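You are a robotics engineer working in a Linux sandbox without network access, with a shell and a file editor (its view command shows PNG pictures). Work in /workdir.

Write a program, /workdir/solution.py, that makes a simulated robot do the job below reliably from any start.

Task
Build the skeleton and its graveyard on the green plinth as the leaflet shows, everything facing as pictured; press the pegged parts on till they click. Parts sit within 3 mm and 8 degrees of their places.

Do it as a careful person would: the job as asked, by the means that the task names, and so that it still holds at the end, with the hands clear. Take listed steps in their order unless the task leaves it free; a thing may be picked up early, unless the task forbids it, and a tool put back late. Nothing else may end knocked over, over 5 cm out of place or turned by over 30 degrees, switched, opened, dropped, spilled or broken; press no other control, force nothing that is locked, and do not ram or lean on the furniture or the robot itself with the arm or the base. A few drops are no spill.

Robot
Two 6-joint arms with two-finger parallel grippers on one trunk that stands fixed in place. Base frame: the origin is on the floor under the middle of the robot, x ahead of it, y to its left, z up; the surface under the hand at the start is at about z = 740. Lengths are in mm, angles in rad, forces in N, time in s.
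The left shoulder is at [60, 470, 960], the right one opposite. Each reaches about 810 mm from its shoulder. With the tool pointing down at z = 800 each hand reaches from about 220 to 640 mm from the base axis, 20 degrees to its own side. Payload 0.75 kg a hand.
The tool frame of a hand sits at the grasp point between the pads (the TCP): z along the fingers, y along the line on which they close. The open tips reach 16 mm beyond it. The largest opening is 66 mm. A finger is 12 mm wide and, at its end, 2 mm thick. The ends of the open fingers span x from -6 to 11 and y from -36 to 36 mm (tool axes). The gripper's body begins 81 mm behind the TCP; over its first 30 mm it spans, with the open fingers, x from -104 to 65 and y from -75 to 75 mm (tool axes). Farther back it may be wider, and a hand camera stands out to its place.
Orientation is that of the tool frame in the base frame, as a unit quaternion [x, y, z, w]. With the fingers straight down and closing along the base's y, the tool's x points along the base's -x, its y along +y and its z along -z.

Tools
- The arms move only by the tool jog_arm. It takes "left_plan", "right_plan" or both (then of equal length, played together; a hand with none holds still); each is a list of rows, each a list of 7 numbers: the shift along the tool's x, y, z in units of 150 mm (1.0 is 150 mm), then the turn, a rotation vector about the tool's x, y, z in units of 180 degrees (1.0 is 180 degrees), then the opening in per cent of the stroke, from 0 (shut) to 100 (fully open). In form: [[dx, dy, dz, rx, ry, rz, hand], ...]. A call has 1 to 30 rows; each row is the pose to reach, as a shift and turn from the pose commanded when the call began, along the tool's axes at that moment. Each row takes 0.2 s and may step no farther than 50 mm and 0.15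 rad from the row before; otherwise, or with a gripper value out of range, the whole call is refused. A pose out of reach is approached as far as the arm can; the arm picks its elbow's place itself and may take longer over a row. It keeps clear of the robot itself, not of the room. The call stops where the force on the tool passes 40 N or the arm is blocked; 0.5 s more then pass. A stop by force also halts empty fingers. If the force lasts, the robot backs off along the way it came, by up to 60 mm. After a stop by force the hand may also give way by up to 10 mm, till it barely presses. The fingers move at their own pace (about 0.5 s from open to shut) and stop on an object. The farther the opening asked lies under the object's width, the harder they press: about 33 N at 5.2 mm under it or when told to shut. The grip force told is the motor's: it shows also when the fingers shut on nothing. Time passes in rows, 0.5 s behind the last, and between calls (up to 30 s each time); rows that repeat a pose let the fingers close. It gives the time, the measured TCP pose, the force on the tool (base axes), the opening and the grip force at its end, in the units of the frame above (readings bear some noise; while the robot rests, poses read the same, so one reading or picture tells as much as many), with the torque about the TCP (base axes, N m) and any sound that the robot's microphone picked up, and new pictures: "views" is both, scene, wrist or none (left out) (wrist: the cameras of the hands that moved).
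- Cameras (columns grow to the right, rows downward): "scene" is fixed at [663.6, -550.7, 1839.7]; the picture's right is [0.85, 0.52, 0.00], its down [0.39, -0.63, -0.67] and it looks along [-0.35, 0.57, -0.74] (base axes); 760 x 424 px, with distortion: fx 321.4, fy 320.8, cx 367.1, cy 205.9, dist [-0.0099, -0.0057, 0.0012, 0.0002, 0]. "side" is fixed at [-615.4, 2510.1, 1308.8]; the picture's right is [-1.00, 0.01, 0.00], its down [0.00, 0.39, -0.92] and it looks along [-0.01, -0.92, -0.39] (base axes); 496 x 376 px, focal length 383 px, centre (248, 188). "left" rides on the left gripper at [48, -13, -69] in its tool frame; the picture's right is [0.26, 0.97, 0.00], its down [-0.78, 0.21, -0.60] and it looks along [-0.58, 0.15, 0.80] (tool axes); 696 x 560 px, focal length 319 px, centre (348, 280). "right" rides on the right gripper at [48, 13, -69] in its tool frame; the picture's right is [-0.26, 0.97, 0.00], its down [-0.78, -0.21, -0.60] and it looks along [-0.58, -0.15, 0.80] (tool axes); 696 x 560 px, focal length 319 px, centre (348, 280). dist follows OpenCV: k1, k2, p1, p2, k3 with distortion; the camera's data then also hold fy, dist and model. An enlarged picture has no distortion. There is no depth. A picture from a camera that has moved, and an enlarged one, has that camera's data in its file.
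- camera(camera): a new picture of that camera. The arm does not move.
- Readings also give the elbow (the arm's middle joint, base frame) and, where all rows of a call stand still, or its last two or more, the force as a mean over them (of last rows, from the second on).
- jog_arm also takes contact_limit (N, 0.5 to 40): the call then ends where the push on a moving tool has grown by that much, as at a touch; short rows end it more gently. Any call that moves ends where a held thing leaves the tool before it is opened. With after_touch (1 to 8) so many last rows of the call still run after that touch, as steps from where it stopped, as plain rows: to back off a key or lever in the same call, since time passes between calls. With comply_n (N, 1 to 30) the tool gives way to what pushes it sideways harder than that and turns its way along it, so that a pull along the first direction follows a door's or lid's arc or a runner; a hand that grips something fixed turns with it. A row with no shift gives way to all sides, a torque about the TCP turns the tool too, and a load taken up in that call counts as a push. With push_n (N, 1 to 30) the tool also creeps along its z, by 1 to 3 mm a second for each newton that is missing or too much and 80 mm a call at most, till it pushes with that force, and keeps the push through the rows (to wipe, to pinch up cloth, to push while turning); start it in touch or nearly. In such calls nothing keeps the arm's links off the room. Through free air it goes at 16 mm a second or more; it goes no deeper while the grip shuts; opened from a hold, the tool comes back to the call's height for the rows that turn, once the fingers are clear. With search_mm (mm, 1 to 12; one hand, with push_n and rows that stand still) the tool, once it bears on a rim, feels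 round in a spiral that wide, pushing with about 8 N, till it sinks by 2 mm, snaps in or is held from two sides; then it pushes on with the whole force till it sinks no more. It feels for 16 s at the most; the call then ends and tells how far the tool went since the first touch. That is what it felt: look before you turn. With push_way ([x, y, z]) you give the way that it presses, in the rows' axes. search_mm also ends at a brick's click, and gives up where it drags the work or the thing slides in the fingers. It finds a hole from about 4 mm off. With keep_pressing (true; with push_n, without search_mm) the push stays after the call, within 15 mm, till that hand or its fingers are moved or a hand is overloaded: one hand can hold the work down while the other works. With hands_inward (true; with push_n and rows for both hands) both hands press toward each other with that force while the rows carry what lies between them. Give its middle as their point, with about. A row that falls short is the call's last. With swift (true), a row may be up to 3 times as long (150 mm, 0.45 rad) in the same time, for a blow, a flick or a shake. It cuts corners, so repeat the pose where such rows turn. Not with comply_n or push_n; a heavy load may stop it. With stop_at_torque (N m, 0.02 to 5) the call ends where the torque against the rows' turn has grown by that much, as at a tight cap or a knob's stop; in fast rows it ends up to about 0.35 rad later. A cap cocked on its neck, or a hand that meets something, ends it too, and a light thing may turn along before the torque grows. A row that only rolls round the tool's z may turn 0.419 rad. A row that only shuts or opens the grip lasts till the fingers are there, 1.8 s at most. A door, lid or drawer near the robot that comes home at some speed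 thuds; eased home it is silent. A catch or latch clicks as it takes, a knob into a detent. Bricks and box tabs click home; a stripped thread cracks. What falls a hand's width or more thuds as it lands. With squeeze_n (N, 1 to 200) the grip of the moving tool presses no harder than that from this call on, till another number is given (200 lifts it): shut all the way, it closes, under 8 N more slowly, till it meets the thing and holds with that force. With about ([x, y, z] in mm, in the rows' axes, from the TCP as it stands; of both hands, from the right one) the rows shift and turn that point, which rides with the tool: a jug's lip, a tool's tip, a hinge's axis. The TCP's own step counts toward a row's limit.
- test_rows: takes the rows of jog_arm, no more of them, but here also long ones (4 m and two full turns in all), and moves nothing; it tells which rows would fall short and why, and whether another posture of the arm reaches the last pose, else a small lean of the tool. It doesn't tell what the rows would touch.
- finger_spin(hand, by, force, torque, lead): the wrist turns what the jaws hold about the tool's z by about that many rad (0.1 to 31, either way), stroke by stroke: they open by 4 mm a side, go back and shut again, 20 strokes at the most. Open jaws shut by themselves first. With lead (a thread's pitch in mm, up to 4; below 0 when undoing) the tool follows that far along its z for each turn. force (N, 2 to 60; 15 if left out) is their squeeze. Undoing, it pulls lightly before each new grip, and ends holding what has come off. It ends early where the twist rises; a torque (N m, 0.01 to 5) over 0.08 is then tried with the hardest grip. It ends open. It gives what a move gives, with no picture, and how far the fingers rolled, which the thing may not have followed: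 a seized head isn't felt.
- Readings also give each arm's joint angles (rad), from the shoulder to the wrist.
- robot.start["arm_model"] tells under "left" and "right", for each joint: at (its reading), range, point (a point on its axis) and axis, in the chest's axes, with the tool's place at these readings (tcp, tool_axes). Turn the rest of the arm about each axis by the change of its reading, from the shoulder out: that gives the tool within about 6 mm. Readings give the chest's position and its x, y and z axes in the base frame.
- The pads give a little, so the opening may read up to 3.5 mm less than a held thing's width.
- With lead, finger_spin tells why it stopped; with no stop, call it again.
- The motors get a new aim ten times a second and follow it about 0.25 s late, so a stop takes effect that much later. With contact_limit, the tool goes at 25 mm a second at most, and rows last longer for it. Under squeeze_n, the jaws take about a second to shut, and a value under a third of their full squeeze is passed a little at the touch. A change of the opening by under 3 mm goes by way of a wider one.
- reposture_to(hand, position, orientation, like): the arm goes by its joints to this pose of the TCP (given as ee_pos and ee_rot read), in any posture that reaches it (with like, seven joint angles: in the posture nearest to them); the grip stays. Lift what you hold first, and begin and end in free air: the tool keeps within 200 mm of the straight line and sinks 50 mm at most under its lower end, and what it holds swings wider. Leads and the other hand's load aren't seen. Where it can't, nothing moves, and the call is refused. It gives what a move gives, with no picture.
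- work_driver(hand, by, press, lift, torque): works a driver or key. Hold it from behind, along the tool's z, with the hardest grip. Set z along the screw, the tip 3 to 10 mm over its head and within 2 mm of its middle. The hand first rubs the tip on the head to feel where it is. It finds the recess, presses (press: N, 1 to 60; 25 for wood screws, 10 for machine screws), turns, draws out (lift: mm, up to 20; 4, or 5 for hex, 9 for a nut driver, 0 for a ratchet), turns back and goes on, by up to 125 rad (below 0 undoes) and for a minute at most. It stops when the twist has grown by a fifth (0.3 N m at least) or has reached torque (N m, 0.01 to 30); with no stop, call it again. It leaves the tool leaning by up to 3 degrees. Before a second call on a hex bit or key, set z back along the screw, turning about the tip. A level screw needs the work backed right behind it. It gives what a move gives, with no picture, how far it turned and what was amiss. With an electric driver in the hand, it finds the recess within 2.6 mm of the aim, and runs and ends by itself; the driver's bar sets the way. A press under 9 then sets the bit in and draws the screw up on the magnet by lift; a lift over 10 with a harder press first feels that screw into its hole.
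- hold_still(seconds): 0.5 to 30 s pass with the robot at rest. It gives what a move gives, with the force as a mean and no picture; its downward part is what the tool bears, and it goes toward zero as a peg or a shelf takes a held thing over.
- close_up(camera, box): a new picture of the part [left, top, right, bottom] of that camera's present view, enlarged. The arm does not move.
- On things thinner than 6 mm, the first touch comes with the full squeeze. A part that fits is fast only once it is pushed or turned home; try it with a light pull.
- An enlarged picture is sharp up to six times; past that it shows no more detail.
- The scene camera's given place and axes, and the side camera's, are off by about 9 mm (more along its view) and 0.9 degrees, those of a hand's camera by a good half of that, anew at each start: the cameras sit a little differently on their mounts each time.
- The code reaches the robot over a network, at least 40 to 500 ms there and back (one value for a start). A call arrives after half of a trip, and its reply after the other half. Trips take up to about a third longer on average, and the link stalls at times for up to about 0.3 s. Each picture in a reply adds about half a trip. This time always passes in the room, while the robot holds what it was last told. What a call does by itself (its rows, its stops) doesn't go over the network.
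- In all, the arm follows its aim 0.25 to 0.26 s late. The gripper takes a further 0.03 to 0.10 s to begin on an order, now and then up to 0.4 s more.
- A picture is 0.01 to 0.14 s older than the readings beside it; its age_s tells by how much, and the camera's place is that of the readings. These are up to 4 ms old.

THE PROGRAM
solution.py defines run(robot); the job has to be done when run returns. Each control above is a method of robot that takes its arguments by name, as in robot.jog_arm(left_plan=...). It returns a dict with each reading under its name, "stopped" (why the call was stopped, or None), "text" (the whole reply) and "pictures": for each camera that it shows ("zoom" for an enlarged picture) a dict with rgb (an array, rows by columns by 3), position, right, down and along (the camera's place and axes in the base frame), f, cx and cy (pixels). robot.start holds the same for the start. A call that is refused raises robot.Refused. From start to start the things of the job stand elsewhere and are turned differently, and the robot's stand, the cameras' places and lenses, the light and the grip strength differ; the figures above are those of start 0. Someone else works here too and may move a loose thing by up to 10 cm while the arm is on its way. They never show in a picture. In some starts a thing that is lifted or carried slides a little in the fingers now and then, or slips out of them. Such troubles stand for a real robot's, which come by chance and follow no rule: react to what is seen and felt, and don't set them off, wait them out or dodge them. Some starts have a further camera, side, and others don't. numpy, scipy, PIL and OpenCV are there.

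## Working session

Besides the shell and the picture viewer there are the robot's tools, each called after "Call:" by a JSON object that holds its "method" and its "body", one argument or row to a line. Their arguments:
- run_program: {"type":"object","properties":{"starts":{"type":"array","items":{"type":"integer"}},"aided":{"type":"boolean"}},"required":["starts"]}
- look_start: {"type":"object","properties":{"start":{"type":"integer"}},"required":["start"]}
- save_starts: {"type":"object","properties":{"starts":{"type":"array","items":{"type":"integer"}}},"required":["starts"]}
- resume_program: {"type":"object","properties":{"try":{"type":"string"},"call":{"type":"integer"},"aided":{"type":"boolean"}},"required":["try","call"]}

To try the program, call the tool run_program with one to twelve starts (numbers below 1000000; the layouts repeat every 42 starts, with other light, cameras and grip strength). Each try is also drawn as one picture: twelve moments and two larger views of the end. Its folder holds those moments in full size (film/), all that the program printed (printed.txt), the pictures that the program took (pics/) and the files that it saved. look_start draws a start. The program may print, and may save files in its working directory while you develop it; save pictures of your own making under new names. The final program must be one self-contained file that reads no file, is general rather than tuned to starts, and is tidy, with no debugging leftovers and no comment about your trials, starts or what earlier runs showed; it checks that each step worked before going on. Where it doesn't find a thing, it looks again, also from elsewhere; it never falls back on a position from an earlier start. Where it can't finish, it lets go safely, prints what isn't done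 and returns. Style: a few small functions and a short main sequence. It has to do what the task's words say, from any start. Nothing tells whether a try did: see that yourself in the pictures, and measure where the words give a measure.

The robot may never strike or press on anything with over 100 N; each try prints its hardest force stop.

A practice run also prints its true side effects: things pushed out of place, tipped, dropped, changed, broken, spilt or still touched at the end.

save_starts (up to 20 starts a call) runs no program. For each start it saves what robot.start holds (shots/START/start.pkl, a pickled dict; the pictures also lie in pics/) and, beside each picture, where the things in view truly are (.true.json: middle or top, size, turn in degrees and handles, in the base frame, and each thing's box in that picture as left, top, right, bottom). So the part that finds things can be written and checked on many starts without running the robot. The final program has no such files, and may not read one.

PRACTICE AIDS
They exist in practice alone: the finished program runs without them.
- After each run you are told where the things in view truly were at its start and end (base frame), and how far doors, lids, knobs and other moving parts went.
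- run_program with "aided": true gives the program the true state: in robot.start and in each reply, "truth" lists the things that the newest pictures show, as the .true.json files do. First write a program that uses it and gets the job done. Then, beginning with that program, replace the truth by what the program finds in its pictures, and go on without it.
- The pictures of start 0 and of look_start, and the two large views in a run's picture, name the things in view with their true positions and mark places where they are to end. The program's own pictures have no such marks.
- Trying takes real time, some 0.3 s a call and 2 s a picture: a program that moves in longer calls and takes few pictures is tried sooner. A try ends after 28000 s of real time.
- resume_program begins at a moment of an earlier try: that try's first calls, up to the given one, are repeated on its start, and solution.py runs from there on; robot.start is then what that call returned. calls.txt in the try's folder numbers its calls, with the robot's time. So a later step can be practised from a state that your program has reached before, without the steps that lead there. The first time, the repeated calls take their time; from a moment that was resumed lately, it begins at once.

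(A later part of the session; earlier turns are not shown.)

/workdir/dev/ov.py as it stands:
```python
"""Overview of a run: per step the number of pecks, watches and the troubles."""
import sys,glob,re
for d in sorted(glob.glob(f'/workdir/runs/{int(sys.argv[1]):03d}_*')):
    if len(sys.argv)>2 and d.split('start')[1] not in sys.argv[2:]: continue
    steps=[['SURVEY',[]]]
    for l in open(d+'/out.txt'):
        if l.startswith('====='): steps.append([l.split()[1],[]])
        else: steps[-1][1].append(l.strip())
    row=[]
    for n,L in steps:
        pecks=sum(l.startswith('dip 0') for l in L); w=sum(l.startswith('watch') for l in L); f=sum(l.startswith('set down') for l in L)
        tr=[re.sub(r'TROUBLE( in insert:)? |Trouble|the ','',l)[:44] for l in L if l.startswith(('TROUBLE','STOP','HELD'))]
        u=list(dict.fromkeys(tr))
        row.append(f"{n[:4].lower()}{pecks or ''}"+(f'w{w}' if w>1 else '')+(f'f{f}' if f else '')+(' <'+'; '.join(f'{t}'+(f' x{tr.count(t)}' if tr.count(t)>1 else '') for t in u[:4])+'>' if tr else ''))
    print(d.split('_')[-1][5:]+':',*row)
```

```bash
cd /workdir; cat src/g_find.py
```

```text
# ---------------------------------------------------------------- finding things

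STANDING, TUMBLED = (4, 4, 2, 0.015, 0.015, 0.1), (4, 4, 4, 0.1, 0.1, 0.1)  # how far a pose may be from its guess
BLACK = ('fence', 'raven', 'hat')


def channels(view):
    return np.moveaxis(cv2.GaussianBlur(view.image, (0, 0), 1.5), 2, 0)


def green_patch(view):
    """The area and the middle of the largest green patch on the table that could be the plinth."""
    r, g, b = channels(view)
    labels = cv2.connectedComponents(np.uint8((g > 1.02 * r) & (g > 1.12 * b) & (g > 0.3) & (view.free > 0)))[1]
    patches = [(0, None)]
    for k in np.argsort(-np.bincount(labels.ravel())[1:])[:4] + 1:
        hull = cv2.convexHull(view.ground(np.argwhere(labels == k)[::5, ::-1], TABLE + 13)[:, :2].astype('f'))
        (x, y), sides, _ = cv2.minAreaRect(hull)
        if max(sides) < 260 and min(sides) > 70 and x < 680:
            patches.append((cv2.contourArea(hull), (x, y)))
    return max(patches, key=FIRST)


def blue_mat(views):
    """The least and the greatest x and y of the mat."""
    points = []
    for view in views:
        r, g, b = channels(view)
        blue = cv2.morphologyEx(np.uint8((b > 1.08 * r) & (g > 1.05 * r) & (b > 0.3) & (view.free > 0)), cv2.MORPH_OPEN, np.ones((7, 7)))
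        ground = view.ground(np.argwhere(blue)[::7, ::-1], TABLE)
        points.append(ground[norm(ground - view.camera[:3, 3], axis=1) < 600, :2])
    cells, hits = np.unique(np.concatenate(points) // 5, axis=0, return_counts=True)
    if (hits > 2).sum() < 1000:
        raise Trouble('the mat is not to be seen')
    return np.percentile(cells[hits > 2] * 5 + 2.5, [0.5, 99.5], axis=0)


def lookouts(arm, roll=0.0):
    """Tool poses from which the arm's camera sees its half of the table."""
    poses = []
    for x, y in ((250, 370), (250, 100), (470, 100), (470, 370)):
        target = np.array([x, y * arm.outward, TABLE])
        away = np.arctan2(*(target - SHOULDER[arm.side])[1::-1])
        tries = (tool_looking_at(arm, target, 400, slanted(away, slope), roll, -0.5) for slope in rad([0, 10, 20, 30]))
        poses += [T for T in tries if slack(arm.side, T) > 0.15][:1]
    return poses


def tour(table, near, roll=0.0):
    """Takes the hands from lookout to lookout, the nearest first, and gives each arm with its view."""
    stops = [(arm, T) for arm in table.arms for T in lookouts(arm, roll)]
    for arm, T in stops if near is None else sorted(stops, key=lambda stop: norm(stop[1][:2, 3] - near)):
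        table.park(arm.other)
        arm.opening = 0 if arm.held else OPEN
        arm.travel(T)
        yield arm, arm.look()


def unchanged(table, view):
    """The pixels that look as they did at the start from about the same place."""
    old, near = min(table.views, key=lambda old: norm(old.camera[:3, 3] - view.camera[:3, 3])), np.ones((7, 7))
    source = old.pixel(view.ground(np.indices(view.free.shape)[::-1].reshape(2, -1).T, TABLE + 10)).reshape(*view.free.shape, 2)
    before = old.at(old.image, source)
    change = np.maximum(view.image - cv2.dilate(before, near), cv2.erode(before, near) - view.image).max(2)
    return cv2.erode(np.uint8(change < 0.04) * old.at(old.free, source), near) > 0


def traced(view, things, width):
    """The pixels near the edges of the things."""
    mask = np.zeros_like(view.free)
    for thing in things:
        for u, v in outline(view, thing.shape, thing.T, [other for other in things if other is not thing])[1].clip(-99, 9999):
            cv2.circle(mask, (round(u), round(v)), width, 1, -1)
    return mask > 0


def sights(table, view, known, seen):
    """Places on and near the mat, other than those seen, where something shows outside the known pixels; the most striking first."""
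    dx, dy = (cv2.Sobel(view.image, -1, i, 1 - i, scale=1 / 8) for i in (1, 0))
    weight = cv2.erode(view.free, np.ones((5, 5))) * ~known / ((dx * dx + dy * dy).sum(2) + 0.03 ** 2)
    xx, xy, yy = (cv2.GaussianBlur(weight * products.sum(2), (0, 0), 9) for products in (dx * dx, dx * dy, dy * dy))
    corners = (xx + yy) / 2 - np.hypot((xx - yy) / 2, xy)
    peaks = np.argwhere((corners == cv2.dilate(corners, np.ones((21, 21)))) & (corners > 0.07))
    places = view.ground(peaks[np.argsort(-corners[tuple(peaks.T)]), ::-1], TABLE + 18)
    inside = ((places[:, :2] > table.mat[0] - [50, 130]) & (places[:, :2] < table.mat[1] + [90, 130])).all(1)
    printed = (places[:, 0] > table.mat[1, 0] + 35) & (abs(places[:, 1] - table.mat[:, 1].mean()) < 215)
    for place in places[inside & ~printed & (unit(view.camera[:3, 3] - places)[:, 2] > 0.8)]:
        if all(norm(place - other) > 18 for other in seen):
            seen.append(place)
            yield place


def has_colour(view, part, T):
    """Whether the colour that shows where the part is taken to be could be its own."""
    pixels = view.image[view.covered([Thing(part.shape, T)]) & (view.free > 0)]
    r, g, b = np.median(pixels, axis=0) if len(pixels) else (0, 0, 1)
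    if part.name in BLACK:
        return r < 0.72 and b < 1.15 * r
    return r > 0.5 and b < 1.08 * r and g < 1.04 * r and (r > 1.2 * g and r > 1.6 * b) == (part.name == 'pumpkin')


def recognise(table, view, part, guesses, radius, by_colour=False):
    """The best fit of the part near any of the guessed poses, facing any way."""
    others, spread = table.others(part), STANDING if all(map(upright, guesses)) else TUMBLED
    fits = search(view, part.shape, guesses, radius, spread, others, keep=6 + len(guesses) // 80, blur=5)
    fits = [fit for fit in fits if not by_colour or has_colour(view, part, fit.T)] or [Fit(guesses[0])]
    if fits[0].score > 0.4 and part.name not in ALIKE:
        fits = [refine(view, part.shape, fits[0].T @ pose(turn=Z * a), spread, others, (4, 3, 3)) for a in rad(np.arange(0, 360, 45))]
    return max(fits, key=lambda fit: fit.evidence)


def track(view, shape, T, radius, spread, others, axes=(X, Y)):
    """The best fit right at the pose T, where the shape is thought to be, or within the radius."""
    guesses = [T @ pose(turn=Z * a) for a in rad([-4, 0, 4])]
    fits = [search(view, shape, guesses, reach, spread, others, axes, keep, 5)[0] for reach, keep in ((radius, 5), (3, 1))]
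    return max(fits, key=lambda fit: fit.evidence)


def lowered(view, T, drop):
    """T moved along the line of sight, where a picture tells least, so that it sinks by about so much."""
    ray = 0.025 * (T[:3, 3] - view.camera[:3, 3])
    return pose(-drop * ray * ray[2] / (1 + ray[2] ** 2)) @ T


def rested(table, view, thing, T):
    """The pose T, as found in the view, with the thing at rest on what lies under it."""
    def height(T):
        points = apply(T, shape.corners)
        return (points[:, 2] - table.floor(points, thing)).min()

    shape = thing.shape
    for down in shape.undersides[shape.undersides @ -T[2, :3] > 0.99][:1]:
        T = T @ pose(shape.middle) @ swing(down, -T[2, :3]) @ pose(-shape.middle)
    T = lowered(view, T, height(T))
    return raised(T, -height(T))


def find_standing(table, parts):
    """Finds the parts that stand about, from enlarged pictures of whatever is not known."""
    best = {part: Fit(None) for part in parts}
    for roll, enough in ((0, 0.58), (0.8, 0.5), (-0.8, 0.45)):
        seen = []
        for arm, view in tour(table, None, roll):
            for place in sights(table, view, view.covered(table.things, 4), seen):
                if gap(place[None], [part for part in parts if part not in best]) > 15:
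                    zoom = close_look(arm, place + box(120, 120, 0, 0), 0)
                    fits = {part: recognise(table, zoom, part, part.turned(flat(*place[:2], TABLE)), 32, by_colour=True) for part in best}
                    part = max(fits, key=lambda part: fits[part].evidence)
                    log('  sight', place[:2], *[f'{p.name[:3]} {f.score:.2f}/{f.evidence:.0f}' for p, f in fits.items() if f.length])
                    if fits[part].length > 2.5 * part.shape.radius:
                        best[part] = max(best[part], fits[part], key=lambda fit: fit.evidence)
                for part in [part for part in best if best[part].score > enough]:
                    part.put(level(best.pop(part).T))
                    table.things.append(part)
                    log('found', part.name, twist(part.T) * D)
                if not best:
                    return
    raise Missing(*best)


def fallen_poses(table, view, part, place):
    """The poses in which a lost part may show at that place."""
    spot = view.ground(view.pixel(place), table.floor(place[None], part)[0] + 8)[0] - Z * 8
    resting = [T for rest in part.rests() for T in part.turned(part.shape.laid(rest, spot))]
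    return resting + [base.T @ seat for seat, base in part.seats]


def find_again(table, part):
    """Finds a part that has been dropped, knocked or moved: in a seat, or at rest in any attitude."""
    table.things, near, best, seen_in = table.others(part), part.middle, Fit(None), None
    large = [thing for thing in table.things if thing.name in TOPS]
    haunts = [part] + [Thing(part.shape, base.T @ seat) for seat, base in part.seats]
    for roll in (0, 0.8, -0.8):
        for arm, view in tour(table, near[:2], roll):
            known = unchanged(table, view) | traced(view, large, 5) | view.covered(table.others(*large), 4)
            for place in islice(sights(table, view, known & ~view.covered(haunts, 8), []), 7):
                zoom = close_look(arm, place + box(140, 140, 0, 0), 0)
                zoom.free[traced(zoom, table.things, round(4 * zoom.f / view.f))] = 0
                fit = recognise(table, zoom, part, fallen_poses(table, zoom, part, place), 36, by_colour=True)
                log('  sight', place[:2], fit.score, fit.length / part.shape.radius, fit.evidence, -fit.T[2, :3])
                arm.robot.note('fit', name=part.name, T=fit.T)  # DEV
                if fit.length > 3 * part.shape.radius and fit.evidence > best.evidence:
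                    best, seen_in = fit, zoom
                if best.score > 0.7:
                    break
            if best.score > 0.58:
                break
        if best.score < 0.55 and 'plinth' in [thing.name for thing in part.stack]:
            return table.things.append(part)
        if best.score > 0.46:
            seats = [(seat, base) for seat, base in part.seats if any(apart(T, best.T, 40) < 9 for T in part.alike(base.T @ seat))]
            part.put(*seats[-1] if seats else [rested(table, seen_in, part, best.T)])
            log('found again', part.name, part.base, part.middle, -part.T[2, :3])
            return table.things.append(part)
    raise Missing(part)


def find_large(table, base, views):
    """Finds the plinth, the tray or the rack, with all that sits on it, in the first view that shows it well."""
    shape, best = joined(table.borne_by(base), base.T), Fit(None)
    for view in views:
        middle = view.ground(view.centre - [0, 0.4 * view.f], TABLE)[0]
        fit = search(view, shape, base.turned(pose(middle)), 200, (6, 6, 4, 0.02, 0.02, 0.1), keep=6, blur=4)[0]
        best = max(best, fit, key=lambda fit: (fit.score > 0.5, fit.evidence))
        if best.score > 0.66 and best.length > 6 * shape.radius:
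            break
    log('found', base.name, best.score, best.length / shape.radius, twist(best.T) * D if best.score else '')
    if best.score < 0.5:
        raise Lost(base)
    base.put(level(best.T))


def survey(table):
    """Learns the arms' errors and where all the parts are."""
    table.calibration.forget()
    shots = [(arm, view.picture) for arm, view in tour(table, None)]
    for arm in table.arms:
        measure_mount(arm, [picture for eye, picture in shots if eye is arm])
    around = max((green_patch(arm.view(picture)) for arm, picture in shots), key=FIRST)[1]
    if not around:
        raise Trouble('not found: plinth')
    for arm in table.arms[::-1]:
        table.park(arm.other)
        calibrate(arm, around)
    table.views = [arm.view(picture) for arm, picture in shots]
    table.lay_out(blue_mat(table.views))
    table.things = [Part('plinth', table.calibration.plinth())]
    arm.robot.note('cal', x=arm.calibration.x, P=arm.calibration.P)  # DEV
    for name, members in PACKED.items():
        holder = Part(name, np.eye(4))
        table.things += [holder] + [Part(member, place, holder) for member, place in members]
        find_large(table, holder, chain(table.views, (view for _, view in tour(table, None, 0.8))))
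    find_standing(table, [Part(name) for name in PEGGED])
    return True
```

```bash
cd /workdir; python dev/ov.py 040 | cut -c1-220; awk '/===== LEG/{n++} n==2' runs/040_start132/out.txt | awk '/===== BACKBONE/{exit} {print}' | cut -c1-200
```

```text
132: survf1 fenc1 fenc3 cros1 grav2 cand1 pump1 rave1f1 pelv1 leg1 leg7w3 back1 ribc1 arm1 arm2 skul1 hat1
135: survf3 fenc1 fenc1 cros1 grav2 cand1 pump1f1 rave1 pelv1 leg1 leg2 back1 ribc1 arm1 arm1 skul1 hat1
141: survf4 fenc2 fenc1 cros1 grav1 cand1 pump1 rave1 pelv1 leg1 leg1 back1f1 ribc1 arm1 arm4 skul1 hat1
145: survf3 fenc1 fenc1 cros1 grav2 cand1 pump1 rave1f1 pelv1 leg1 leg1 back1 ribc1 arm1 arm7w2 skul1 hat1 <STOP None [ 0.8 -1.1  2.3 -0.2  0.5 -0.4] [ ; ('arm could not get there')>
154: survf4 fenc1 fenc1 cros2 grav7w2 cand1 pump1 rave1 pelv1 leg1 leg4 back1 ribc1 arm2 arm1 skul1 hat1
155: survf4 fenc1 fenc1 cros1 grav1 cand1 pump1 rave1 pelv1 <Lost(pelvis)> leg1 leg2 back1 ribc1 arm2 arm2 skul1 hat1
157: survf5 fenc1 fenc1 cros1 grav2 cand1 pump2 rave1 pelv1f1 leg4 leg1 back2 ribc1 arm3 arm1 skul1 hat1
159: survf3 fenc3 fenc1 cros2 grav1 cand1 pump1f1 rave1f2 <STOP None [ 0.2 -1.2  2.4  0.7  0.5 -2.6] [-; ('arm could not get there') x3; STOP None [ 0.2 -1.2  2.4  0.8  0.5 -2.6] [ ; STOP None [ 0.2 -1.2  2.4  0.8  0.5 -
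161: survf1 fenc1 fenc1 cros1 grav1 cand1 pump1 rave1 pelv1 leg1 leg1 back1 <Lost(backbone)> ribc2 arm1 arm1 skul2f1 hat1
163: survf4 fenc1 fenc3 cros1 grav1 cand1 pump1f1 rave1 pelv1 <Lost(pelvis)> leg2 leg1 back1 ribc1 arm2 arm1 skul1 <skull and its seat cannot be made out> hat1
166: survf5 fenc2 fenc1 cros1 grav1 cand2 pump2 rave1 pelv1 leg4 leg1 back1 ribc1 arm1 arm1 skul1 hat1
167: survf2 fenc1 fenc1 cros1 grav1 cand1 pump1 rave1f1 pelv1 leg1 leg1 back1 ribc1 arm3 arm1 skul1 hat1
===== LEG call 726 real 2378
  plan leg left cost 5.88 lean 5.0 5.0 w 8 from [541.2 114.2] goal [ 307.1  -21.6  793.3   -0.    -0.  -179.9]
  locate rack 0.66 10.81 [-0.1  0.4  0.3 -0.2 -0.1  0. ]
  sighted leg 0.59 [-0.9 -0.3  1.2 -0.5  0.4  0.3]
  sighted leg 0.56 [-0.2 -0.5  1.2 -0.2 -0.3 -0. ]
  width 6.9 8 [-0.4  0.  -0.2]
  lock left 0.74 2026.23 [ 0.  -0.1 -0.3  0.1 -0.2  0. ]
  watch 0.84 270 [ 0.   1.  -0.3] [ 0.3 -0.9  2.   1.4  1.2 -1.5]
  lock right 0.65 2189.0 [ 1.3  0.2 -1.3 -0.1 -0.1  0. ]
  measure [ 0.6 -0.2 26.5  0.2  0.1  0.8] dH [-0.   0.1  0.1 -0.2  0.3 -0.7] dB [-0.3  0.1  0. ] [-0.2  0.   0.2] 0.63 0.87 0.54 0.77 0.60 0.44!
    aimed 1 [-0.4  0.8 13.1] 0.32
  measure [-0.5 -0.8 11.5 -0.3 -0.3 -0.5] dH [ 0.5 -1.4  1.9  0.4 -0.6  0.3] dB [ 0.1  0.2 -0.2] [ 0.3 -0.   0.2] 0.58 0.78 0.55 0.76 0.62 0.45
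    aimed 2 [-0.8  0.6 12.1] 0.46
    dip 0 [-1.   0.4  9.6]
    dip 4 [-1.3  0.6  9.6]
    dip 6 [-1.4  0.8  9.5]
    dip 8 [-1.5  0.9  9.5]
    swung 0.5 0.5 [ 1.4  0.9  0.4 -0.5  0.1  0.1]
  measure [-0.7  1.   9.6 -0.3 -0.4 -0.6] dH [-1.2  0.  -0.3  0.1 -0.  -0.1] dB [-0.  -0.1  0. ] [-0.2  0.3 -0.1] 0.56 0.74 0.56 0.76 0.50 0.54!
    aimed 6 [-0.7  1.1 11.8] 0.47
  measure [-0.7  0.9 11.7 -0.1 -0.4 -0.5] dH [-0.2  0.1  0.1  0.2  0.1  0.2] dB [ 0.3 -0.1  0. ] [-0.2  0.   0. ] 0.59 0.76 0.56 0.76 0.55 0.52!
    aimed 0 [-0.7  0.9 11.7] 0.33
    dip 0 [0.2 0.1 9.3]
    dip 4 [0.1 0.1 9.2]
    dip 6 [-0.2  0.6  9.3]
    dip 8 [-0.4  0.8  9.3]
    swung 0.5 0.51 [ 0.   1.7  0.6 -0.7  0.2 -0.1]
  measure [-0.4 -0.4  9.  -0.5 -0.4 -0.5] dH [ 0.1 -1.   0.7  0.2  0.  -0. ] dB [ 0.   0.1 -0.3] [ 0.2 -0.1 -0.2] 0.57 0.76 0.56 0.77 0.50 0.42
    aimed 2 [-0.3  0.4 12.7] 0.59
  measure [-0.8 -0.8 12.2 -0.6 -0.4 -0.6] dH [ 0.7 -1.3  0.9  0.4 -0.3 -0.1] dB [-0.2 -0.1 -0.4] [ 0.4 -0.1  0.3] 0.57 0.78 0.56 0.78 0.57 0.46
    aimed 2 [-0.6  1.2 12. ] 0.46
    dip 0 [ 0.4 -0.1  8.5]
    dip 4 [-0.1  0.5  8.5]
    dip 6 [-0.1  0.3  8.6]
    dip 8 [-0.2  0.6  8.5]
  measure [ 0.   3.7  9.8  0.5 -0.2 -0.7] dH [-0.   2.8 -1.8 -1.  -0.1 -0. ] dB [ 0.  -0.1  0.5] [-0.3  0.1 -0.2] 0.58 0.81 0.55 0.77 0.54 0.39
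    aimed 5 [-0.7  1.4 11.3] 0.86
  measure [-0.8 -0.5 10.5 -0.4 -0.5 -0.4] dH [-0.2 -1.6  1.   0.7  0.2 -0.1] dB [ 0.1  0.2 -0.2] [ 0.1 -0.1  0.1] 0.59 0.75 0.55 0.77 0.56 0.46
    aimed 2 [ 0.1  0.9 10.8] 0.53
    dip 0 [0.4 1.1 9.1]
    dip 4 [0.2 1.  9. ]
    dip 6 [0.1 1.2 9. ]
    dip 8 [-0.1  1.4  9. ]
  measure [ 0.3  3.6 10.   0.3 -0.2 -0.5] dH [-0.1  2.  -1.4 -0.6 -0.1 -0. ] dB [-0.1 -0.1  0.3] [-0.2  0.2 -0.3] 0.60 0.82 0.55 0.77 0.53 0.42
    aimed 1 [-0.5  0.9 13. ] 0.23
  measure [-1.  -0.9 12.2 -0.4 -0.5 -0.4] dH [ 0.6 -1.3  1.2  0.6 -0.   0.2] dB [ 0.2  0.3 -0.4] [ 0.2 -0.2  0.2] 0.57 0.75 0.56 0.78 0.54 0.41
    aimed 3 [-0.3  0.5 12.7] 0.55
    dip 0 [-0.7  0.5  9.2]
    dip 4 [-0.8  0.6  9.1]
    dip 6 [-0.9  0.7  9.2]
    dip 8 [-1.1  1.   9.2]
  measure [-0.4 -0.3  8.7 -0.4 -0.3 -0.2] dH [-1.1 -1.4  0.4  0.1  0.4 -0.3] dB [-0.1  0.1 -0. ] [ 0.2  0.2 -0. ] 0.57 0.77 0.55 0.75 0.52 0.45
  watch 1.72 340 [ 0.8  0.4 -0.5] [ 1.8 -1.5  2.1 -1.1  0.9  1.9]
  lock right 0.6 3008.06 [ 0.7  0.8  0.1  0.1 -0.1 -0.3]
    swung 0.39 0.43 [-1.1  4.9  0.9  1.3 -0.9 -0.4]
  measure [-5.4  2.3  7.3  0.3  0.  -0.7] dH [ 4.3  1.7  1.5 -1.   0.4  0.2] dB [ 0.  -0.1  0.2] [ 0.6 -0.5  0.6] 0.58 0.75 0.52 0.60 0.39 0.48!
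    aimed 0 [ 0.   0.7 10.9] 0.32
    swung 0.38 0.44 [ 2.9 -1.1  0.6  1.2 -4.5  0.8]
  measure [ 2.7 -1.4 10.8  0.3 -0.4 -0.3] dH [-2.  -1.2 -0.1  0.6 -0.9  0.2] dB [ 0.  -0.1  0.2] [-0.1  0.2 -0.2] 0.61 0.90 0.51 0.62 0.38 0.36
    aimed 4 [-0.3  1.  12.6] 0.17
    dip 0 [0.8 0.1 7.4]
    dip 4 [0.6 0.4 7.3]
    dip 6 [0.5 0.5 7.3]
    dip 8 [0.2 1.  7.3]
    swung 0.41 0.4 [-1.   2.   0.6  0.6 -0.6  0.4]
  measure [-2.4 -0.   5.2  0.7 -0.2  0.4] dH [ 2.  -1.2  2.2 -0.6  0.3 -0.3] dB [ 0.4  0.1 -0.1] [ 0.3 -0.2  0.1] 0.60 0.83 0.52 0.59 0.41 0.43
    press 2 [-2.5  0.4  5.   0.7 -0.1  0.3] [-1.2  2.3  3.2] 6.8
    press 4 [-2.4  0.5  4.9  0.9 -0.2  0.4] [ 2.2 -7.3  8.8] 6.8
    press 6 [-2.4  0.6  4.8  1.1 -0.4  0.6] [ 2.8 -4.6 11.4] 6.8
    press 8 [-2.3  0.6  4.7  1.4 -0.8  0.9] [ 2.9 -5.9 13.4] 6.8
    press 11 [-2.2  0.4  4.7  1.5 -1.1  1.3] [-1.3  4.  13.2] 6.8
    press 14 [-1.9  0.2  4.6  1.6 -1.7  1.7] [-0.9  4.7 16.6] 6.8
    press 17 [-1.5  0.1  4.3  1.9 -2.3  2.2] [ 1.8 -3.9 19.5] 6.8
    swung 0.38 0.38 [ 0.   1.1  0.6  0.7 -0.1  0.1]
  measure [-2.6  0.1  4.8  2.5 -2.   2.6] dH [ 0.8 -1.1  0.8 -0.6  0.6 -0.4] dB [-0.  -0.5 -0.3] [ 0.  -0.2  0.2] 0.58 0.83 0.52 0.61 0.38 0.42
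    aimed 4 [-0.2  0.5 12.8] 0.64
    swung 0.35 0.32 [-0.3  2.2  0.9  0.9  0.8 -2.2]
  measure [-1.3 -0.1 11.1  0.4 -0.1 -0.3] dH [ 1.2 -0.8  1.8 -0.4 -0.1  0.4] dB [-0.2  0.2 -0. ] [ 0.1 -0.2  0.1] 0.60 0.92 0.50 0.62 0.35 0.45
    aimed 5 [-0.2  0.4 12.1] 0.47
    dip 0 [0.4 1.1 7.5]
    dip 4 [ 0.5 -1.   3.6]
    swung 0.4 0.4 [ 0.3  1.2  0.1  0.2 -0.4 -0.2]
  measure [-0.9 -0.4  2.6 -0.1 -0.2 -1.1] dH [ 2.   1.3  0.6  0.3 -0.1  0.5] dB [0.2 0.3 0.7] [-0.3 -0.1 -0.2] 0.59 0.91 0.53 0.61 0.40 0.41
    press 2 [-0.7  0.   1.7 -0.1 -0.2 -0.9] [-2.   3.8  2.7] 6.8
    press 4 [-0.3  0.1  1.7  0.  -0.4 -0.7] [-0.6  1.2  7.2] 6.8
    press 6 [-0.2  0.2  1.6  0.1 -0.8 -0.4] [ 2.2 -3.1 11.3] 6.8
    press 8 [ 0.1  0.1  1.6  0.2 -1.1 -0.2] [-1.7  5.6 10.6] 6.8
    press 11 [ 0.2  0.2  1.4  0.6 -1.6  0.1] [ 1.8 -3.2 13.9] 6.8
    press 14 [ 0.6  0.3  1.2  0.8 -2.   0.7] [ 1.8 -1.7 17.8] 6.8
    press 17 [ 1.5  0.3  0.6  1.1 -2.7  1. ] [ 2.4 -0.7 19.5] 6.8
    eased [ 1.   0.5  1.1  1.1 -2.7  1.3]
    swung 0.38 0.39 [-1.1 -1.9  0.8 -0.9  5.   0.2]
  measure [-0.5 -0.2  0.7  1.4 -2.   1.6] dH [ 1.  -0.6  0.7 -0.2  0.7 -0.3] dB [ 0.  -0.3 -0.1] [-0.   0.2 -0. ] 0.58 0.90 0.53 0.62 0.38 0.42
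  lock right 0.59 3180.15 [-0.4  0.5 -0.7 -0.2  0.3  0.1]
  check right 0.45 0.18 155.92 3.23 [-1.3  2.9 -0.8  0.3  0.2  1. ]
  lock left 0.7 2142.47 [ 0.1  0.1  0.2  0.1 -0.2 -0.1]
  check left 0.67 0.31 89.3 1.92 [-0.8 -1.6 -0.9 -0.   0.1  1.2]
  watch 0.93 340 [ 0.9  0.  -0.5] [ 1.8 -0.6  0.9 -0.9  1.8  0.4]
  lock right 0.64 2183.12 [-0.7  0.8  0.6  0.1  0.1 -0. ]
  check right 0.43 0.41 109.42 1.74 [ 0.6 -1.7 -0.2  0.7  0.   1.4]
```

```bash
cd /workdir/dev; cat fits.py tr.py lib.py rl.py sub.py; ls -t | head -40
```

```text
from lib import *
def measures(run):
    """All hand pictures of a run, with the notes made after each and the label of the step."""
    Lg=load(run); cal=Calibration()
    base=Lg[0][2]
    if 'left' not in base['pictures']: base['pictures']={s:[r['pictures'][s] for n,kw,r in Lg if n=='camera' and kw['camera']==s][0] for s in('left','right')}
    arms={s:Arm(Dummy(base),s,type("T",(),dict(calibration=cal))) for s in('left','right')}
    out=[]; step='survey'
    class Lazy:
        def __getattr__(s,k):
            if '_v' not in s.__dict__:
                a=s.arm; a.width=s.width; s.__dict__['_v']=a.view(s.pic)
            return getattr(s.__dict__['_v'],k)
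    for n,kw,r in Lg:
        if n=='note':
            if kw['what']=='cal': cal.x,cal.P=kw['x'],kw['P']
            if kw['what']=='state':
                step=kw['label']
                for a,s in zip(arms.values(),kw['state'][2]): a.nominal=s[-1]
            if out and kw['what']!='state': out[-1-kw.get('back',0)].notes.append(kw)
        elif 'left_ee_pos' in r:
            for a in arms.values(): a.read(r)
        if n in('camera','close_up') and kw['camera'] in arms:
            a=arms[kw['camera']]; v=Lazy(); v.arm=a; v.pic=r['pictures'].get('zoom') or r['pictures'][kw['camera']]; v.notes=[]; v.side=a.side; v.q0=a.q; v.width=a.width; v.step=step; v.truth=r.get('truth'); out.append(v)
    return out
def shown(v,lines=True,k=.5,gamma=.8,label=' '):
    im=cv2.resize(bgr(v,gamma,' '),None,fx=k,fy=k,interpolation=cv2.INTER_AREA)
    F=[n for n in v.notes if n['what'] in('fit','placed')]
    if lines:
        for n,c in zip(F,((0,255,255),(255,0,255))): draw(im,v,SHAPES[n['name']],n['T'],c,k,others=[Thing(SHAPES[m['name']],m['T']) for m in F if m is not n])
    im=im[::-1,::-1].copy(); cv2.putText(im,label,(4,14),0,.45,(0,255,0),1)
    return im
if __name__=='__main__':
    # fits.py 033_start2 gravestone [indices]
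    ims=[]
    for a in sys.argv[1:]:
        run,step,*idx=a.split(':')
        V=[v for v in measures('/workdir/runs/'+run.replace('_','_start')) if v.step==step]
        if not idx: print(a,[f"{i}{v.side[0]}"+''.join(n['name'][:2] for n in v.notes if 'name' in n) for i,v in enumerate(V)][:60]); continue
        ims+=[shown(V[int(i.strip('r'))],'r' not in i,label=f'{run} {step} {i}') for i in idx[0].split(',')]
    if ims: mont(ims,cols=4,flip=False)
from lib import *
# tr.py RUN_START name [from to]: true places of a thing through a run, whenever they change
run,name=sys.argv[1:3]; L=load('/workdir/runs/'+run.replace('_','_start')); last={}; n=0; step='survey'
for k,kw,r in L:
    if k=='note':
        if kw['what']=='state': step=kw['label']
        continue
    n+=k!='start'
    t=r.get('truth'); t=(t['things'] if isinstance(t,dict) else t) or []
    now=[(tuple(x['centre']),x.get('yaw'),x.get('tilt')) for x in t if name in x['name']]
    for c in now:
        if not any(norm(np.subtract(c[0],o[0]))<1.6 and abs(c[1]-o[1])<3 for o in last): print(n,step,k,kw.get('camera',''),c); last[c]=1
import sys,pickle,json,glob,os
sys.path.insert(0,'/workdir/dev')
from rl import load
from mont import mont
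for _f in sorted(glob.glob('/workdir/src/[a-x]_*.py')): exec(compile(open(_f).read(),_f,'exec'))
np.set_printoptions(precision=2,suppress=True,linewidth=220)
def log(*a): print(*[round(float(x), 2) if isinstance(x, (float, np.floating)) else x for x in a])
def draw(im,view,shape,T,col=(255,0,255),k=1,org=(0,0),others=()):
    i=outline(view,shape,T,others)[0]; d=shape.tangents[i]*shape.lengths[i,None]*.3
    for a,b in zip(view.pixel(apply(T,shape.points[i]-d))-org,view.pixel(apply(T,shape.points[i]+d))-org):
        if np.abs(np.r_[a,b]).max()<5000: cv2.line(im,tuple(np.int32(((a+.5)*k-.5)*16)),tuple(np.int32(((b+.5)*k-.5)*16)),col,1,cv2.LINE_AA,4)
    return im
def crop(view,shape,T,size=340,pad=1.25,lines=True,others=(),col=(255,0,255)):
    p=view.pixel(apply(T,shape.corners)); c=(p.min(0)+p.max(0))/2; h=max(np.ptp(p,axis=0).max()*pad/2,10); org=c-h; k=size/2/h
    im=cv2.warpAffine(view.rgb[...,::-1],np.array([[k,0,(.5-org[0])*k-.5],[0,k,(.5-org[1])*k-.5]]),(size,size),flags=cv2.INTER_CUBIC)
    return draw(im,view,shape,T,col,k,org,others) if lines else im
class Dummy:
    def __init__(s,start): s.start=start
def replay(run):
    """Arms with the final calibration of a logged run, and its pictures as (note, side, view)."""
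    Lg=load(run); cal=Calibration(); arms={s:Arm(Dummy(Lg[0][2]),s,type("T",(),dict(calibration=cal))) for s in('left','right')}
    for n,kw,r in Lg:
        if n=='note' and kw['what']=='cal': cal.x,cal.P=kw['x'],kw['P']
    out=[]; note=None
    for n,kw,r in Lg:
        if n=='note': note=kw
        elif 'left_ee_pos' in r:
            for a in arms.values(): a.read(r)
        if n in('camera','close_up') and kw['camera'] in arms:
            a=arms[kw['camera']]; v=a.view(r['pictures'].get('zoom') or r['pictures'][kw['camera']]); v.note=note; v.side=a.side; v.tool=a.tool; v.width=a.width; out.append(v); note=None
    return Lg,cal,arms,out
def ortho(views,z=TABLE,k=1.2,xr=(140,680),yr=(-640,640)):
    xs=np.arange(xr[1],xr[0],-1/k); ys=np.arange(yr[1],yr[0],-1/k)
    P=np.stack(np.broadcast_arrays(xs[:,None],ys[None],z),-1); best=np.zeros(P.shape[:2]); im=np.zeros(P.shape,np.uint8)
    for v in views:
        px=v.pixel(P); d=v.camera[:3,3]-P; q=(d[...,2]/norm(d,axis=2))*v.at(v.free,px)
        c=cv2.remap(v.rgb[...,::-1],px.astype('f'),None,cv2.INTER_LINEAR); m=q>best; im[m]=c[m]; best[m]=q[m]
    return im
def canon(v,T,centre,half,size=400,grid_=True):
    """Re-projects the picture to look straight at the part, part's z upward (or its y, from above)."""
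    c=apply(T,centre); eye=v.camera[:3,3]; z=unit(c-eye); up=T[:3,2] if abs(z@T[:3,2])<.97 else T[:3,1]
    x=unit(np.cross(z,up)); y=np.cross(z,x); C=pose(eye); C[:3,:3]=np.c_[x,y,z]; f=size/2/half*norm(c-eye)
    K=lambda f,c:np.array([[f,0,c[0]],[0,f,c[1]],[0,0,1]])
    H=K(f,(size/2-.5,)*2)@C[:3,:3].T@v.camera[:3,:3]@inv(K(v.f,v.centre))
    w=View(dict(rgb=cv2.warpPerspective(v.rgb,H,(size,size),flags=cv2.INTER_CUBIC),f=f,cx=size/2,cy=size/2),C)
    w.free=cv2.warpPerspective(v.free,H,(size,size),flags=cv2.INTER_NEAREST)
    d=-z@T[:3,:3]; w.label='az%.0f el%.0f'%(np.degrees(np.arctan2(d[1],d[0])),np.degrees(np.arcsin(d[2])))
    return w
def bgr(v,gamma=1,label=None):
    im=((v.rgb[...,::-1]/255.)**gamma*255).astype('u1').copy()
    cv2.putText(im,label or getattr(v,'label',''),(4,14),0,.45,(255,0,255),1); return im

D=np.array([1,1,1,57.3,57.3,57.3])
def state_table(run,label=None,k=-1):
    """The table as it was at a checkpoint, with a robot that allows everything."""
    L=load('/workdir/runs/'+run.replace('_','_start'))
    st=[kw for n,kw,r in L if n=='note' and kw['what']=='state' and label in(None,kw['label'])][k]['state']
    class R(Dummy):
        def camera(s,camera): return {'pictures':{camera:s.start['pictures'][camera]}}
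        def note(s,*a,**k): pass
        def test_rows(s,**k): return {'text':''}
    g=dict(globals()); exec(open('/workdir/dev/common.py').read(),g)
    t=g['restore'](R(L[0][2]),st)[0]
    for a in t.arms: a.q=a.aim(a.home); a.command=a.q+SAG
    return t
import pickle,cv2,glob
class Pic(dict):
    def __getitem__(s,k):
        v=dict.__getitem__(s,k)
        if k=='rgb' and v.ndim<3: return cv2.imdecode(v,1)
        return v
def load(run):
    d=run if '/' in str(run) else sorted(glob.glob(f'/workdir/runs/{int(run):03d}_*'))[0]
    L=[]
    with open(d+'/log.pkl','rb') as f:
        while True:
            try: n,kw,r=pickle.load(f)
            except (EOFError,pickle.UnpicklingError): break
            if 'pictures' in r: r['pictures']={c:Pic(p) for c,p in r['pictures'].items()}
            L.append((n,kw,r))
    return L
def sub(f,a,b,n=1):
    p='/workdir/src/'+f+'.py'; s=open(p).read()
    assert s.count(a)==n,(f,a,s.count(a))
    open(p,'w').write(s.replace(a,b))
logw.py
_e.py
z1.py
f8.py
s2.py
g2.py
t60.py
calls.py
tr.py
t54.py
t53.py
t52.py
t50.py
eps.py
t51.py
t49.py
t48.py
m11a.py
t47.py
t45.py
t46.py
m11.py
t44.py
t43.py
t42.py
t41.py
t39.py
t40.py
sub.py
t38.py
t37.py
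t31.py
t36.py
t35.py
fits.py
lib.py
common.py
t34.py
t33.py
t32.py
```

```bash
cd /workdir; awk '/===== GRAVESTONE/{p=1} /===== CANDLE/{p=0} p' runs/040_start154/out.txt | cut -c1-170 | head -70
```

```text
===== GRAVESTONE call 407 real 1610
  plan gravestone right cost 1.26 lean 10.0 10.0 w 8 from [ 545.  -354.3] goal [351.3  60.9 753.    0.    0.  -89.8]
  locate tray 0.81 6.81 [ 0.6  0.3 -0.1 -0.1  0.1 -0.1]
  sighted gravestone 0.58 [ 0.2 -0.4 -0.4 -0.4 -0.3  0.4]
  sighted gravestone 0.62 [ 0.1  0.2 -1.3  0.1 -0.  -0.2]
  width 7.0 8 [-0.1  0.   0.3]
  lock right 0.68 1235.24 [ 0.1  0.1 -1.5 -0.2 -0.2  0.2]
  watch 0.77 270 [ 0.9  0.  -0.5] [-1.6 -0.9  1.6  0.9  1.2 -1.6]
  lock left 0.55 2464.73 [-1.3  0.4  2.   0.1  0.5  0.1]
  measure [ 1.1 -0.8 22.1 -0.1  0.4  0.3] dH [-0.9 -0.1  3.4  0.2  0.5 -0.3] dB [-0.3  0.   0.9] [-0.   0.6 -0.4] 0.84 0.87 0.63 0.71 0.67 0.74
    aimed 6 [-0.3 -0.1 13.6] 3.07
  measure [-0.8 -0.2 13.7  0.2 -0.   0.1] dH [ 0.1 -0.2  0.6  0.1 -0.   0. ] dB [ 0.4 -0.2 -0.2] [-0.2  0.1 -0.1] 0.89 0.89 0.62 0.70 0.66 0.74
    aimed 3 [-1.4  0.7 13.4] 0.13
    dip 0 [-0.8  0.6  8.5]
    dip 4 [ 2.7 -1.6  0.4]
  measure [ 0.3 -0.4  0.7 -0.3 -0.9  0.4] dH [ 0.1 -0.  -0.3  0.2 -0.5  0. ] dB [ 2.6 -1.6  0.7] [ 2.4 -1.5 -0.1] 0.89 0.89 0.58 0.66 0.76 0.72
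    press 2 [ 0.4  0.  -0.1 -0.3 -1.   0.4] [-3.5 -5.2  2.5] 7.0
  measure [-0.4  0.5  2.1  0.2 -0.6  0.5] dH [-0.1 -0.1  0.3 -0.1 -0.   0.1] dB [-0.5  0.5 -0.1] [-0.8  0.7  0.2] 0.91 0.91 0.60 0.68 0.69 0.72
    aimed 1 [-1.2  0.8 12.4] 0.31
  measure [-0.6  0.1 12.4  0.4  0.1  0.3] dH [-0.1  0.1  0.1 -0.   0.2 -0.1] dB [-0.9  0.6 -0.4] [-0.7  0.5  0.1] 0.88 0.88 0.63 0.69 0.66 0.73
    aimed 1 [-0.8  0.2 12.8] 0.57
    dip 0 [-0.4 -0.3  8.8]
    dip 4 [ 1.7 -0.9  3.7]
  measure [ 0.3 -0.2  3.5 -0.1 -0.7  0.4] dH [ 0.2  0.  -0.1 -0.   0.   0. ] dB [ 1.1 -0.8  0.2] [ 1.2 -0.8 -0.2] 0.90 0.90 0.60 0.67 0.70 0.72
    press 2 [ 0.3  0.   2.7 -0.2 -1.2  0.4] [-3.8 -7.9  0. ] 7.0
    press 4 [ 1.9  0.1 -0.3 -0.2 -1.5  0.4] [-0.8 -1.4  4.9] 7.0
    eased [-0.5  0.8  2.2 -0.1 -1.1  0.4]
  measure [-0.4  0.5  2.4  0.1 -0.8  0.4] dH [ 0.1 -0.3  0.1 -0.1 -0.2 -0.1] dB [0.1 0.2 0.3] [-0.   0.3  0.2] 0.90 0.90 0.61 0.67 0.69 0.70
    aimed 2 [-0.9 -0.1 11.8] 0.55
  measure [-0.1 -0.2 12.1  0.1 -0.1  0.1] dH [-0.3  0.3  0.   0.   0.1  0. ] dB [-0.8  0.3 -0.5] [-0.7  0.2  0.1] 0.87 0.87 0.63 0.69 0.67 0.72
    aimed 2 [-1.   0.7 13.6] 0.37
    dip 0 [0.5 0.1 7.3]
    dip 4 [ 0.8 -0.7  5.2]
  measure [ 0.3 -0.2  4.7 -0.4 -0.6  0.1] dH [-0.  -0.1 -0.1  0.  -0.   0.1] dB [ 0.6 -0.5  0.2] [ 0.5 -0.4 -0.1] 0.88 0.88 0.61 0.68 0.69 0.72
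    press 2 [-0.4  1.2  0.3 -0.2 -0.6 -0. ] [-6.1 -9.3  0.2] 7.0
    eased [-0.7  0.9  2.1 -0.2 -0.8  0.1]
  measure [ 0.2 -0.   2.4 -0.2 -0.6  0.3] dH [-0.1 -0.  -0.  -0.   0.2 -0.1] dB [-1.   0.7 -0.4] [-0.8  0.6 -0. ] 0.87 0.87 0.62 0.68 0.68 0.70
    aimed 1 [-0.7  0.8 11.8] 0.4
  measure [-1.   0.9 11.6 -0.   0.1 -0.1] dH [ 0.4  0.2  0.3 -0.1  0.1  0. ] dB [-0.2  0.2 -0.3] [-0.1  0.2  0.1] 0.87 0.87 0.64 0.69 0.67 0.74
    aimed 3 [-0.7  0.6 10.5] 0.33
    dip 0 [-1.7  0.7 10.4]
    dip 4 [-1.6  0.7  9.7]
    dip 6 [ 1.  -0.4  5. ]
  measure [ 0.   0.1  5.1 -0.2 -0.6  0.1] dH [-0.1 -0.1 -0.3  0.1 -0.2  0.1] dB [ 1.2 -0.8  0.4] [ 1.3 -0.6 -0.1] 0.90 0.90 0.63 0.67 0.69 0.73
    press 2 [ 1.2  1.   2.8 -0.1 -1.   0.1] [-3.9 -4.8  0.4] 7.0
    press 4 [ 3.3  0.3 -0.  -0.3 -1.4  0.3] [-1.1  0.1  3.8] 7.0
    eased [ 2.2  0.7  1.5 -0.1 -1.4  0.4]
  measure [-0.2  0.3  1.7  0.  -1.   0.8] dH [ 0.2 -0.  -0.2  0.  -0.2 -0.1] dB [ 2.3 -0.2  1. ] [ 1.9 -0.3  0.2] 0.90 0.90 0.61 0.67 0.71 0.74
    aimed 4 [-0.5  0.4 12.5] 0.62
  measure [-0.1  0.4 12.6  0.2 -0.3  0.2] dH [-0.1  0.   0.2  0.   0.2  0. ] dB [-0.5 -0.1 -0.6] [-0.3 -0.  -0. ] 0.88 0.88 0.64 0.69 0.65 0.72
    aimed 6 [-0.6  0.9 12.3] 0.5
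    dip 0 [ 1.6 -0.   9.1]
    dip 4 [ 3.9 -1.1  4. ]
  measure [ 0.4 -0.2  3.8 -0.5 -1.   0.5] dH [ 0.4  0.1 -0.2  0.  -0.1 -0.2] dB [ 3.1 -1.1  0.6] [ 3.2 -1.4  0. ] 0.91 0.91 0.62 0.67 0.68 0.70
  watch 1.43 340 [ 0.7 -0.4 -0.5] [-1.8 -1.2  2.1  1.2  1.1 -0.7]
  lock left 0.64 2891.6 [ 0.1 -0.5  0.2 -0.   0.   0.1]
  measure [-0.1  0.2  4.2  0.1 -1.7  0.7] dH [ 0.2 -0.1  0.5 -0.3 -0.8 -0.2] dB [ 0.9 -0.4 -0.6] [ 0.1  0.4 -0.2] 0.90 0.90 0.61 0.63 0.60 0.68
    press 2 [ 1.8 -0.1  1.4  0.1 -2.4  0.8] [1.1 3.5 2. ] 7.0
    press 4 [ 3.2 -0.   0.4  0.1 -2.7  0.9] [2.7 5.5 7.9] 7.0
    eased [ 3.5 -0.4  1.5  0.1 -2.9  1. ]
  measure [ 0.5  0.2  1.4 -0.1 -2.8  1.3] dH [-0.4  0.  -0.1  0.3 -0.8  0.1] dB [ 4.1 -1.2  1.4] [ 2.8 -2.2  1. ] 0.87 0.87 0.61 0.63 0.76 0.60
    aimed 1 [-1.1  0.4 11.4] 0.42
  measure [-2.9  1.7 11.  -0.5  0.8 -0.5] dH [ 0.2 -0.  -0.1  0.2  1.4  0. ] dB [ 0.3 -0.9 -0.9] [ 1.4 -1.1 -0.2] 0.85 0.86 0.63 0.64 0.64 0.70
    aimed 1 [-0.6 -0.1 10.9] 0.48
    dip 0 [ 0.  -0.1  7.6]
    dip 4 [ 1.3 -0.6  2.4]
  measure [ 0.4  0.   2.5 -1.3 -0.6 -0.2] dH [-0.  -0.1 -0.6 -0.2  0.3  0.1] dB [ 0.7 -0.6 -0.3] [ 1.1 -0.5 -0.1] 0.87 0.87 0.62 0.63 0.69 0.73
    press 2 [ 1.5  0.1  0.4 -1.2 -0.8 -0.3] [1.9 4.6 1.8] 7.0
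    eased [ 0.9  0.5  2.  -1.  -0.8 -0.1]
  measure [-0.2  0.2  1.9 -1.2 -0.7  0.3] dH [-0.2  0.2  0.1  0.1  0.  -0.1] dB [1. 0. 0.] [ 0.7  0.2 -0.1] 0.90 0.90 0.62 0.64 0.68 0.73
```

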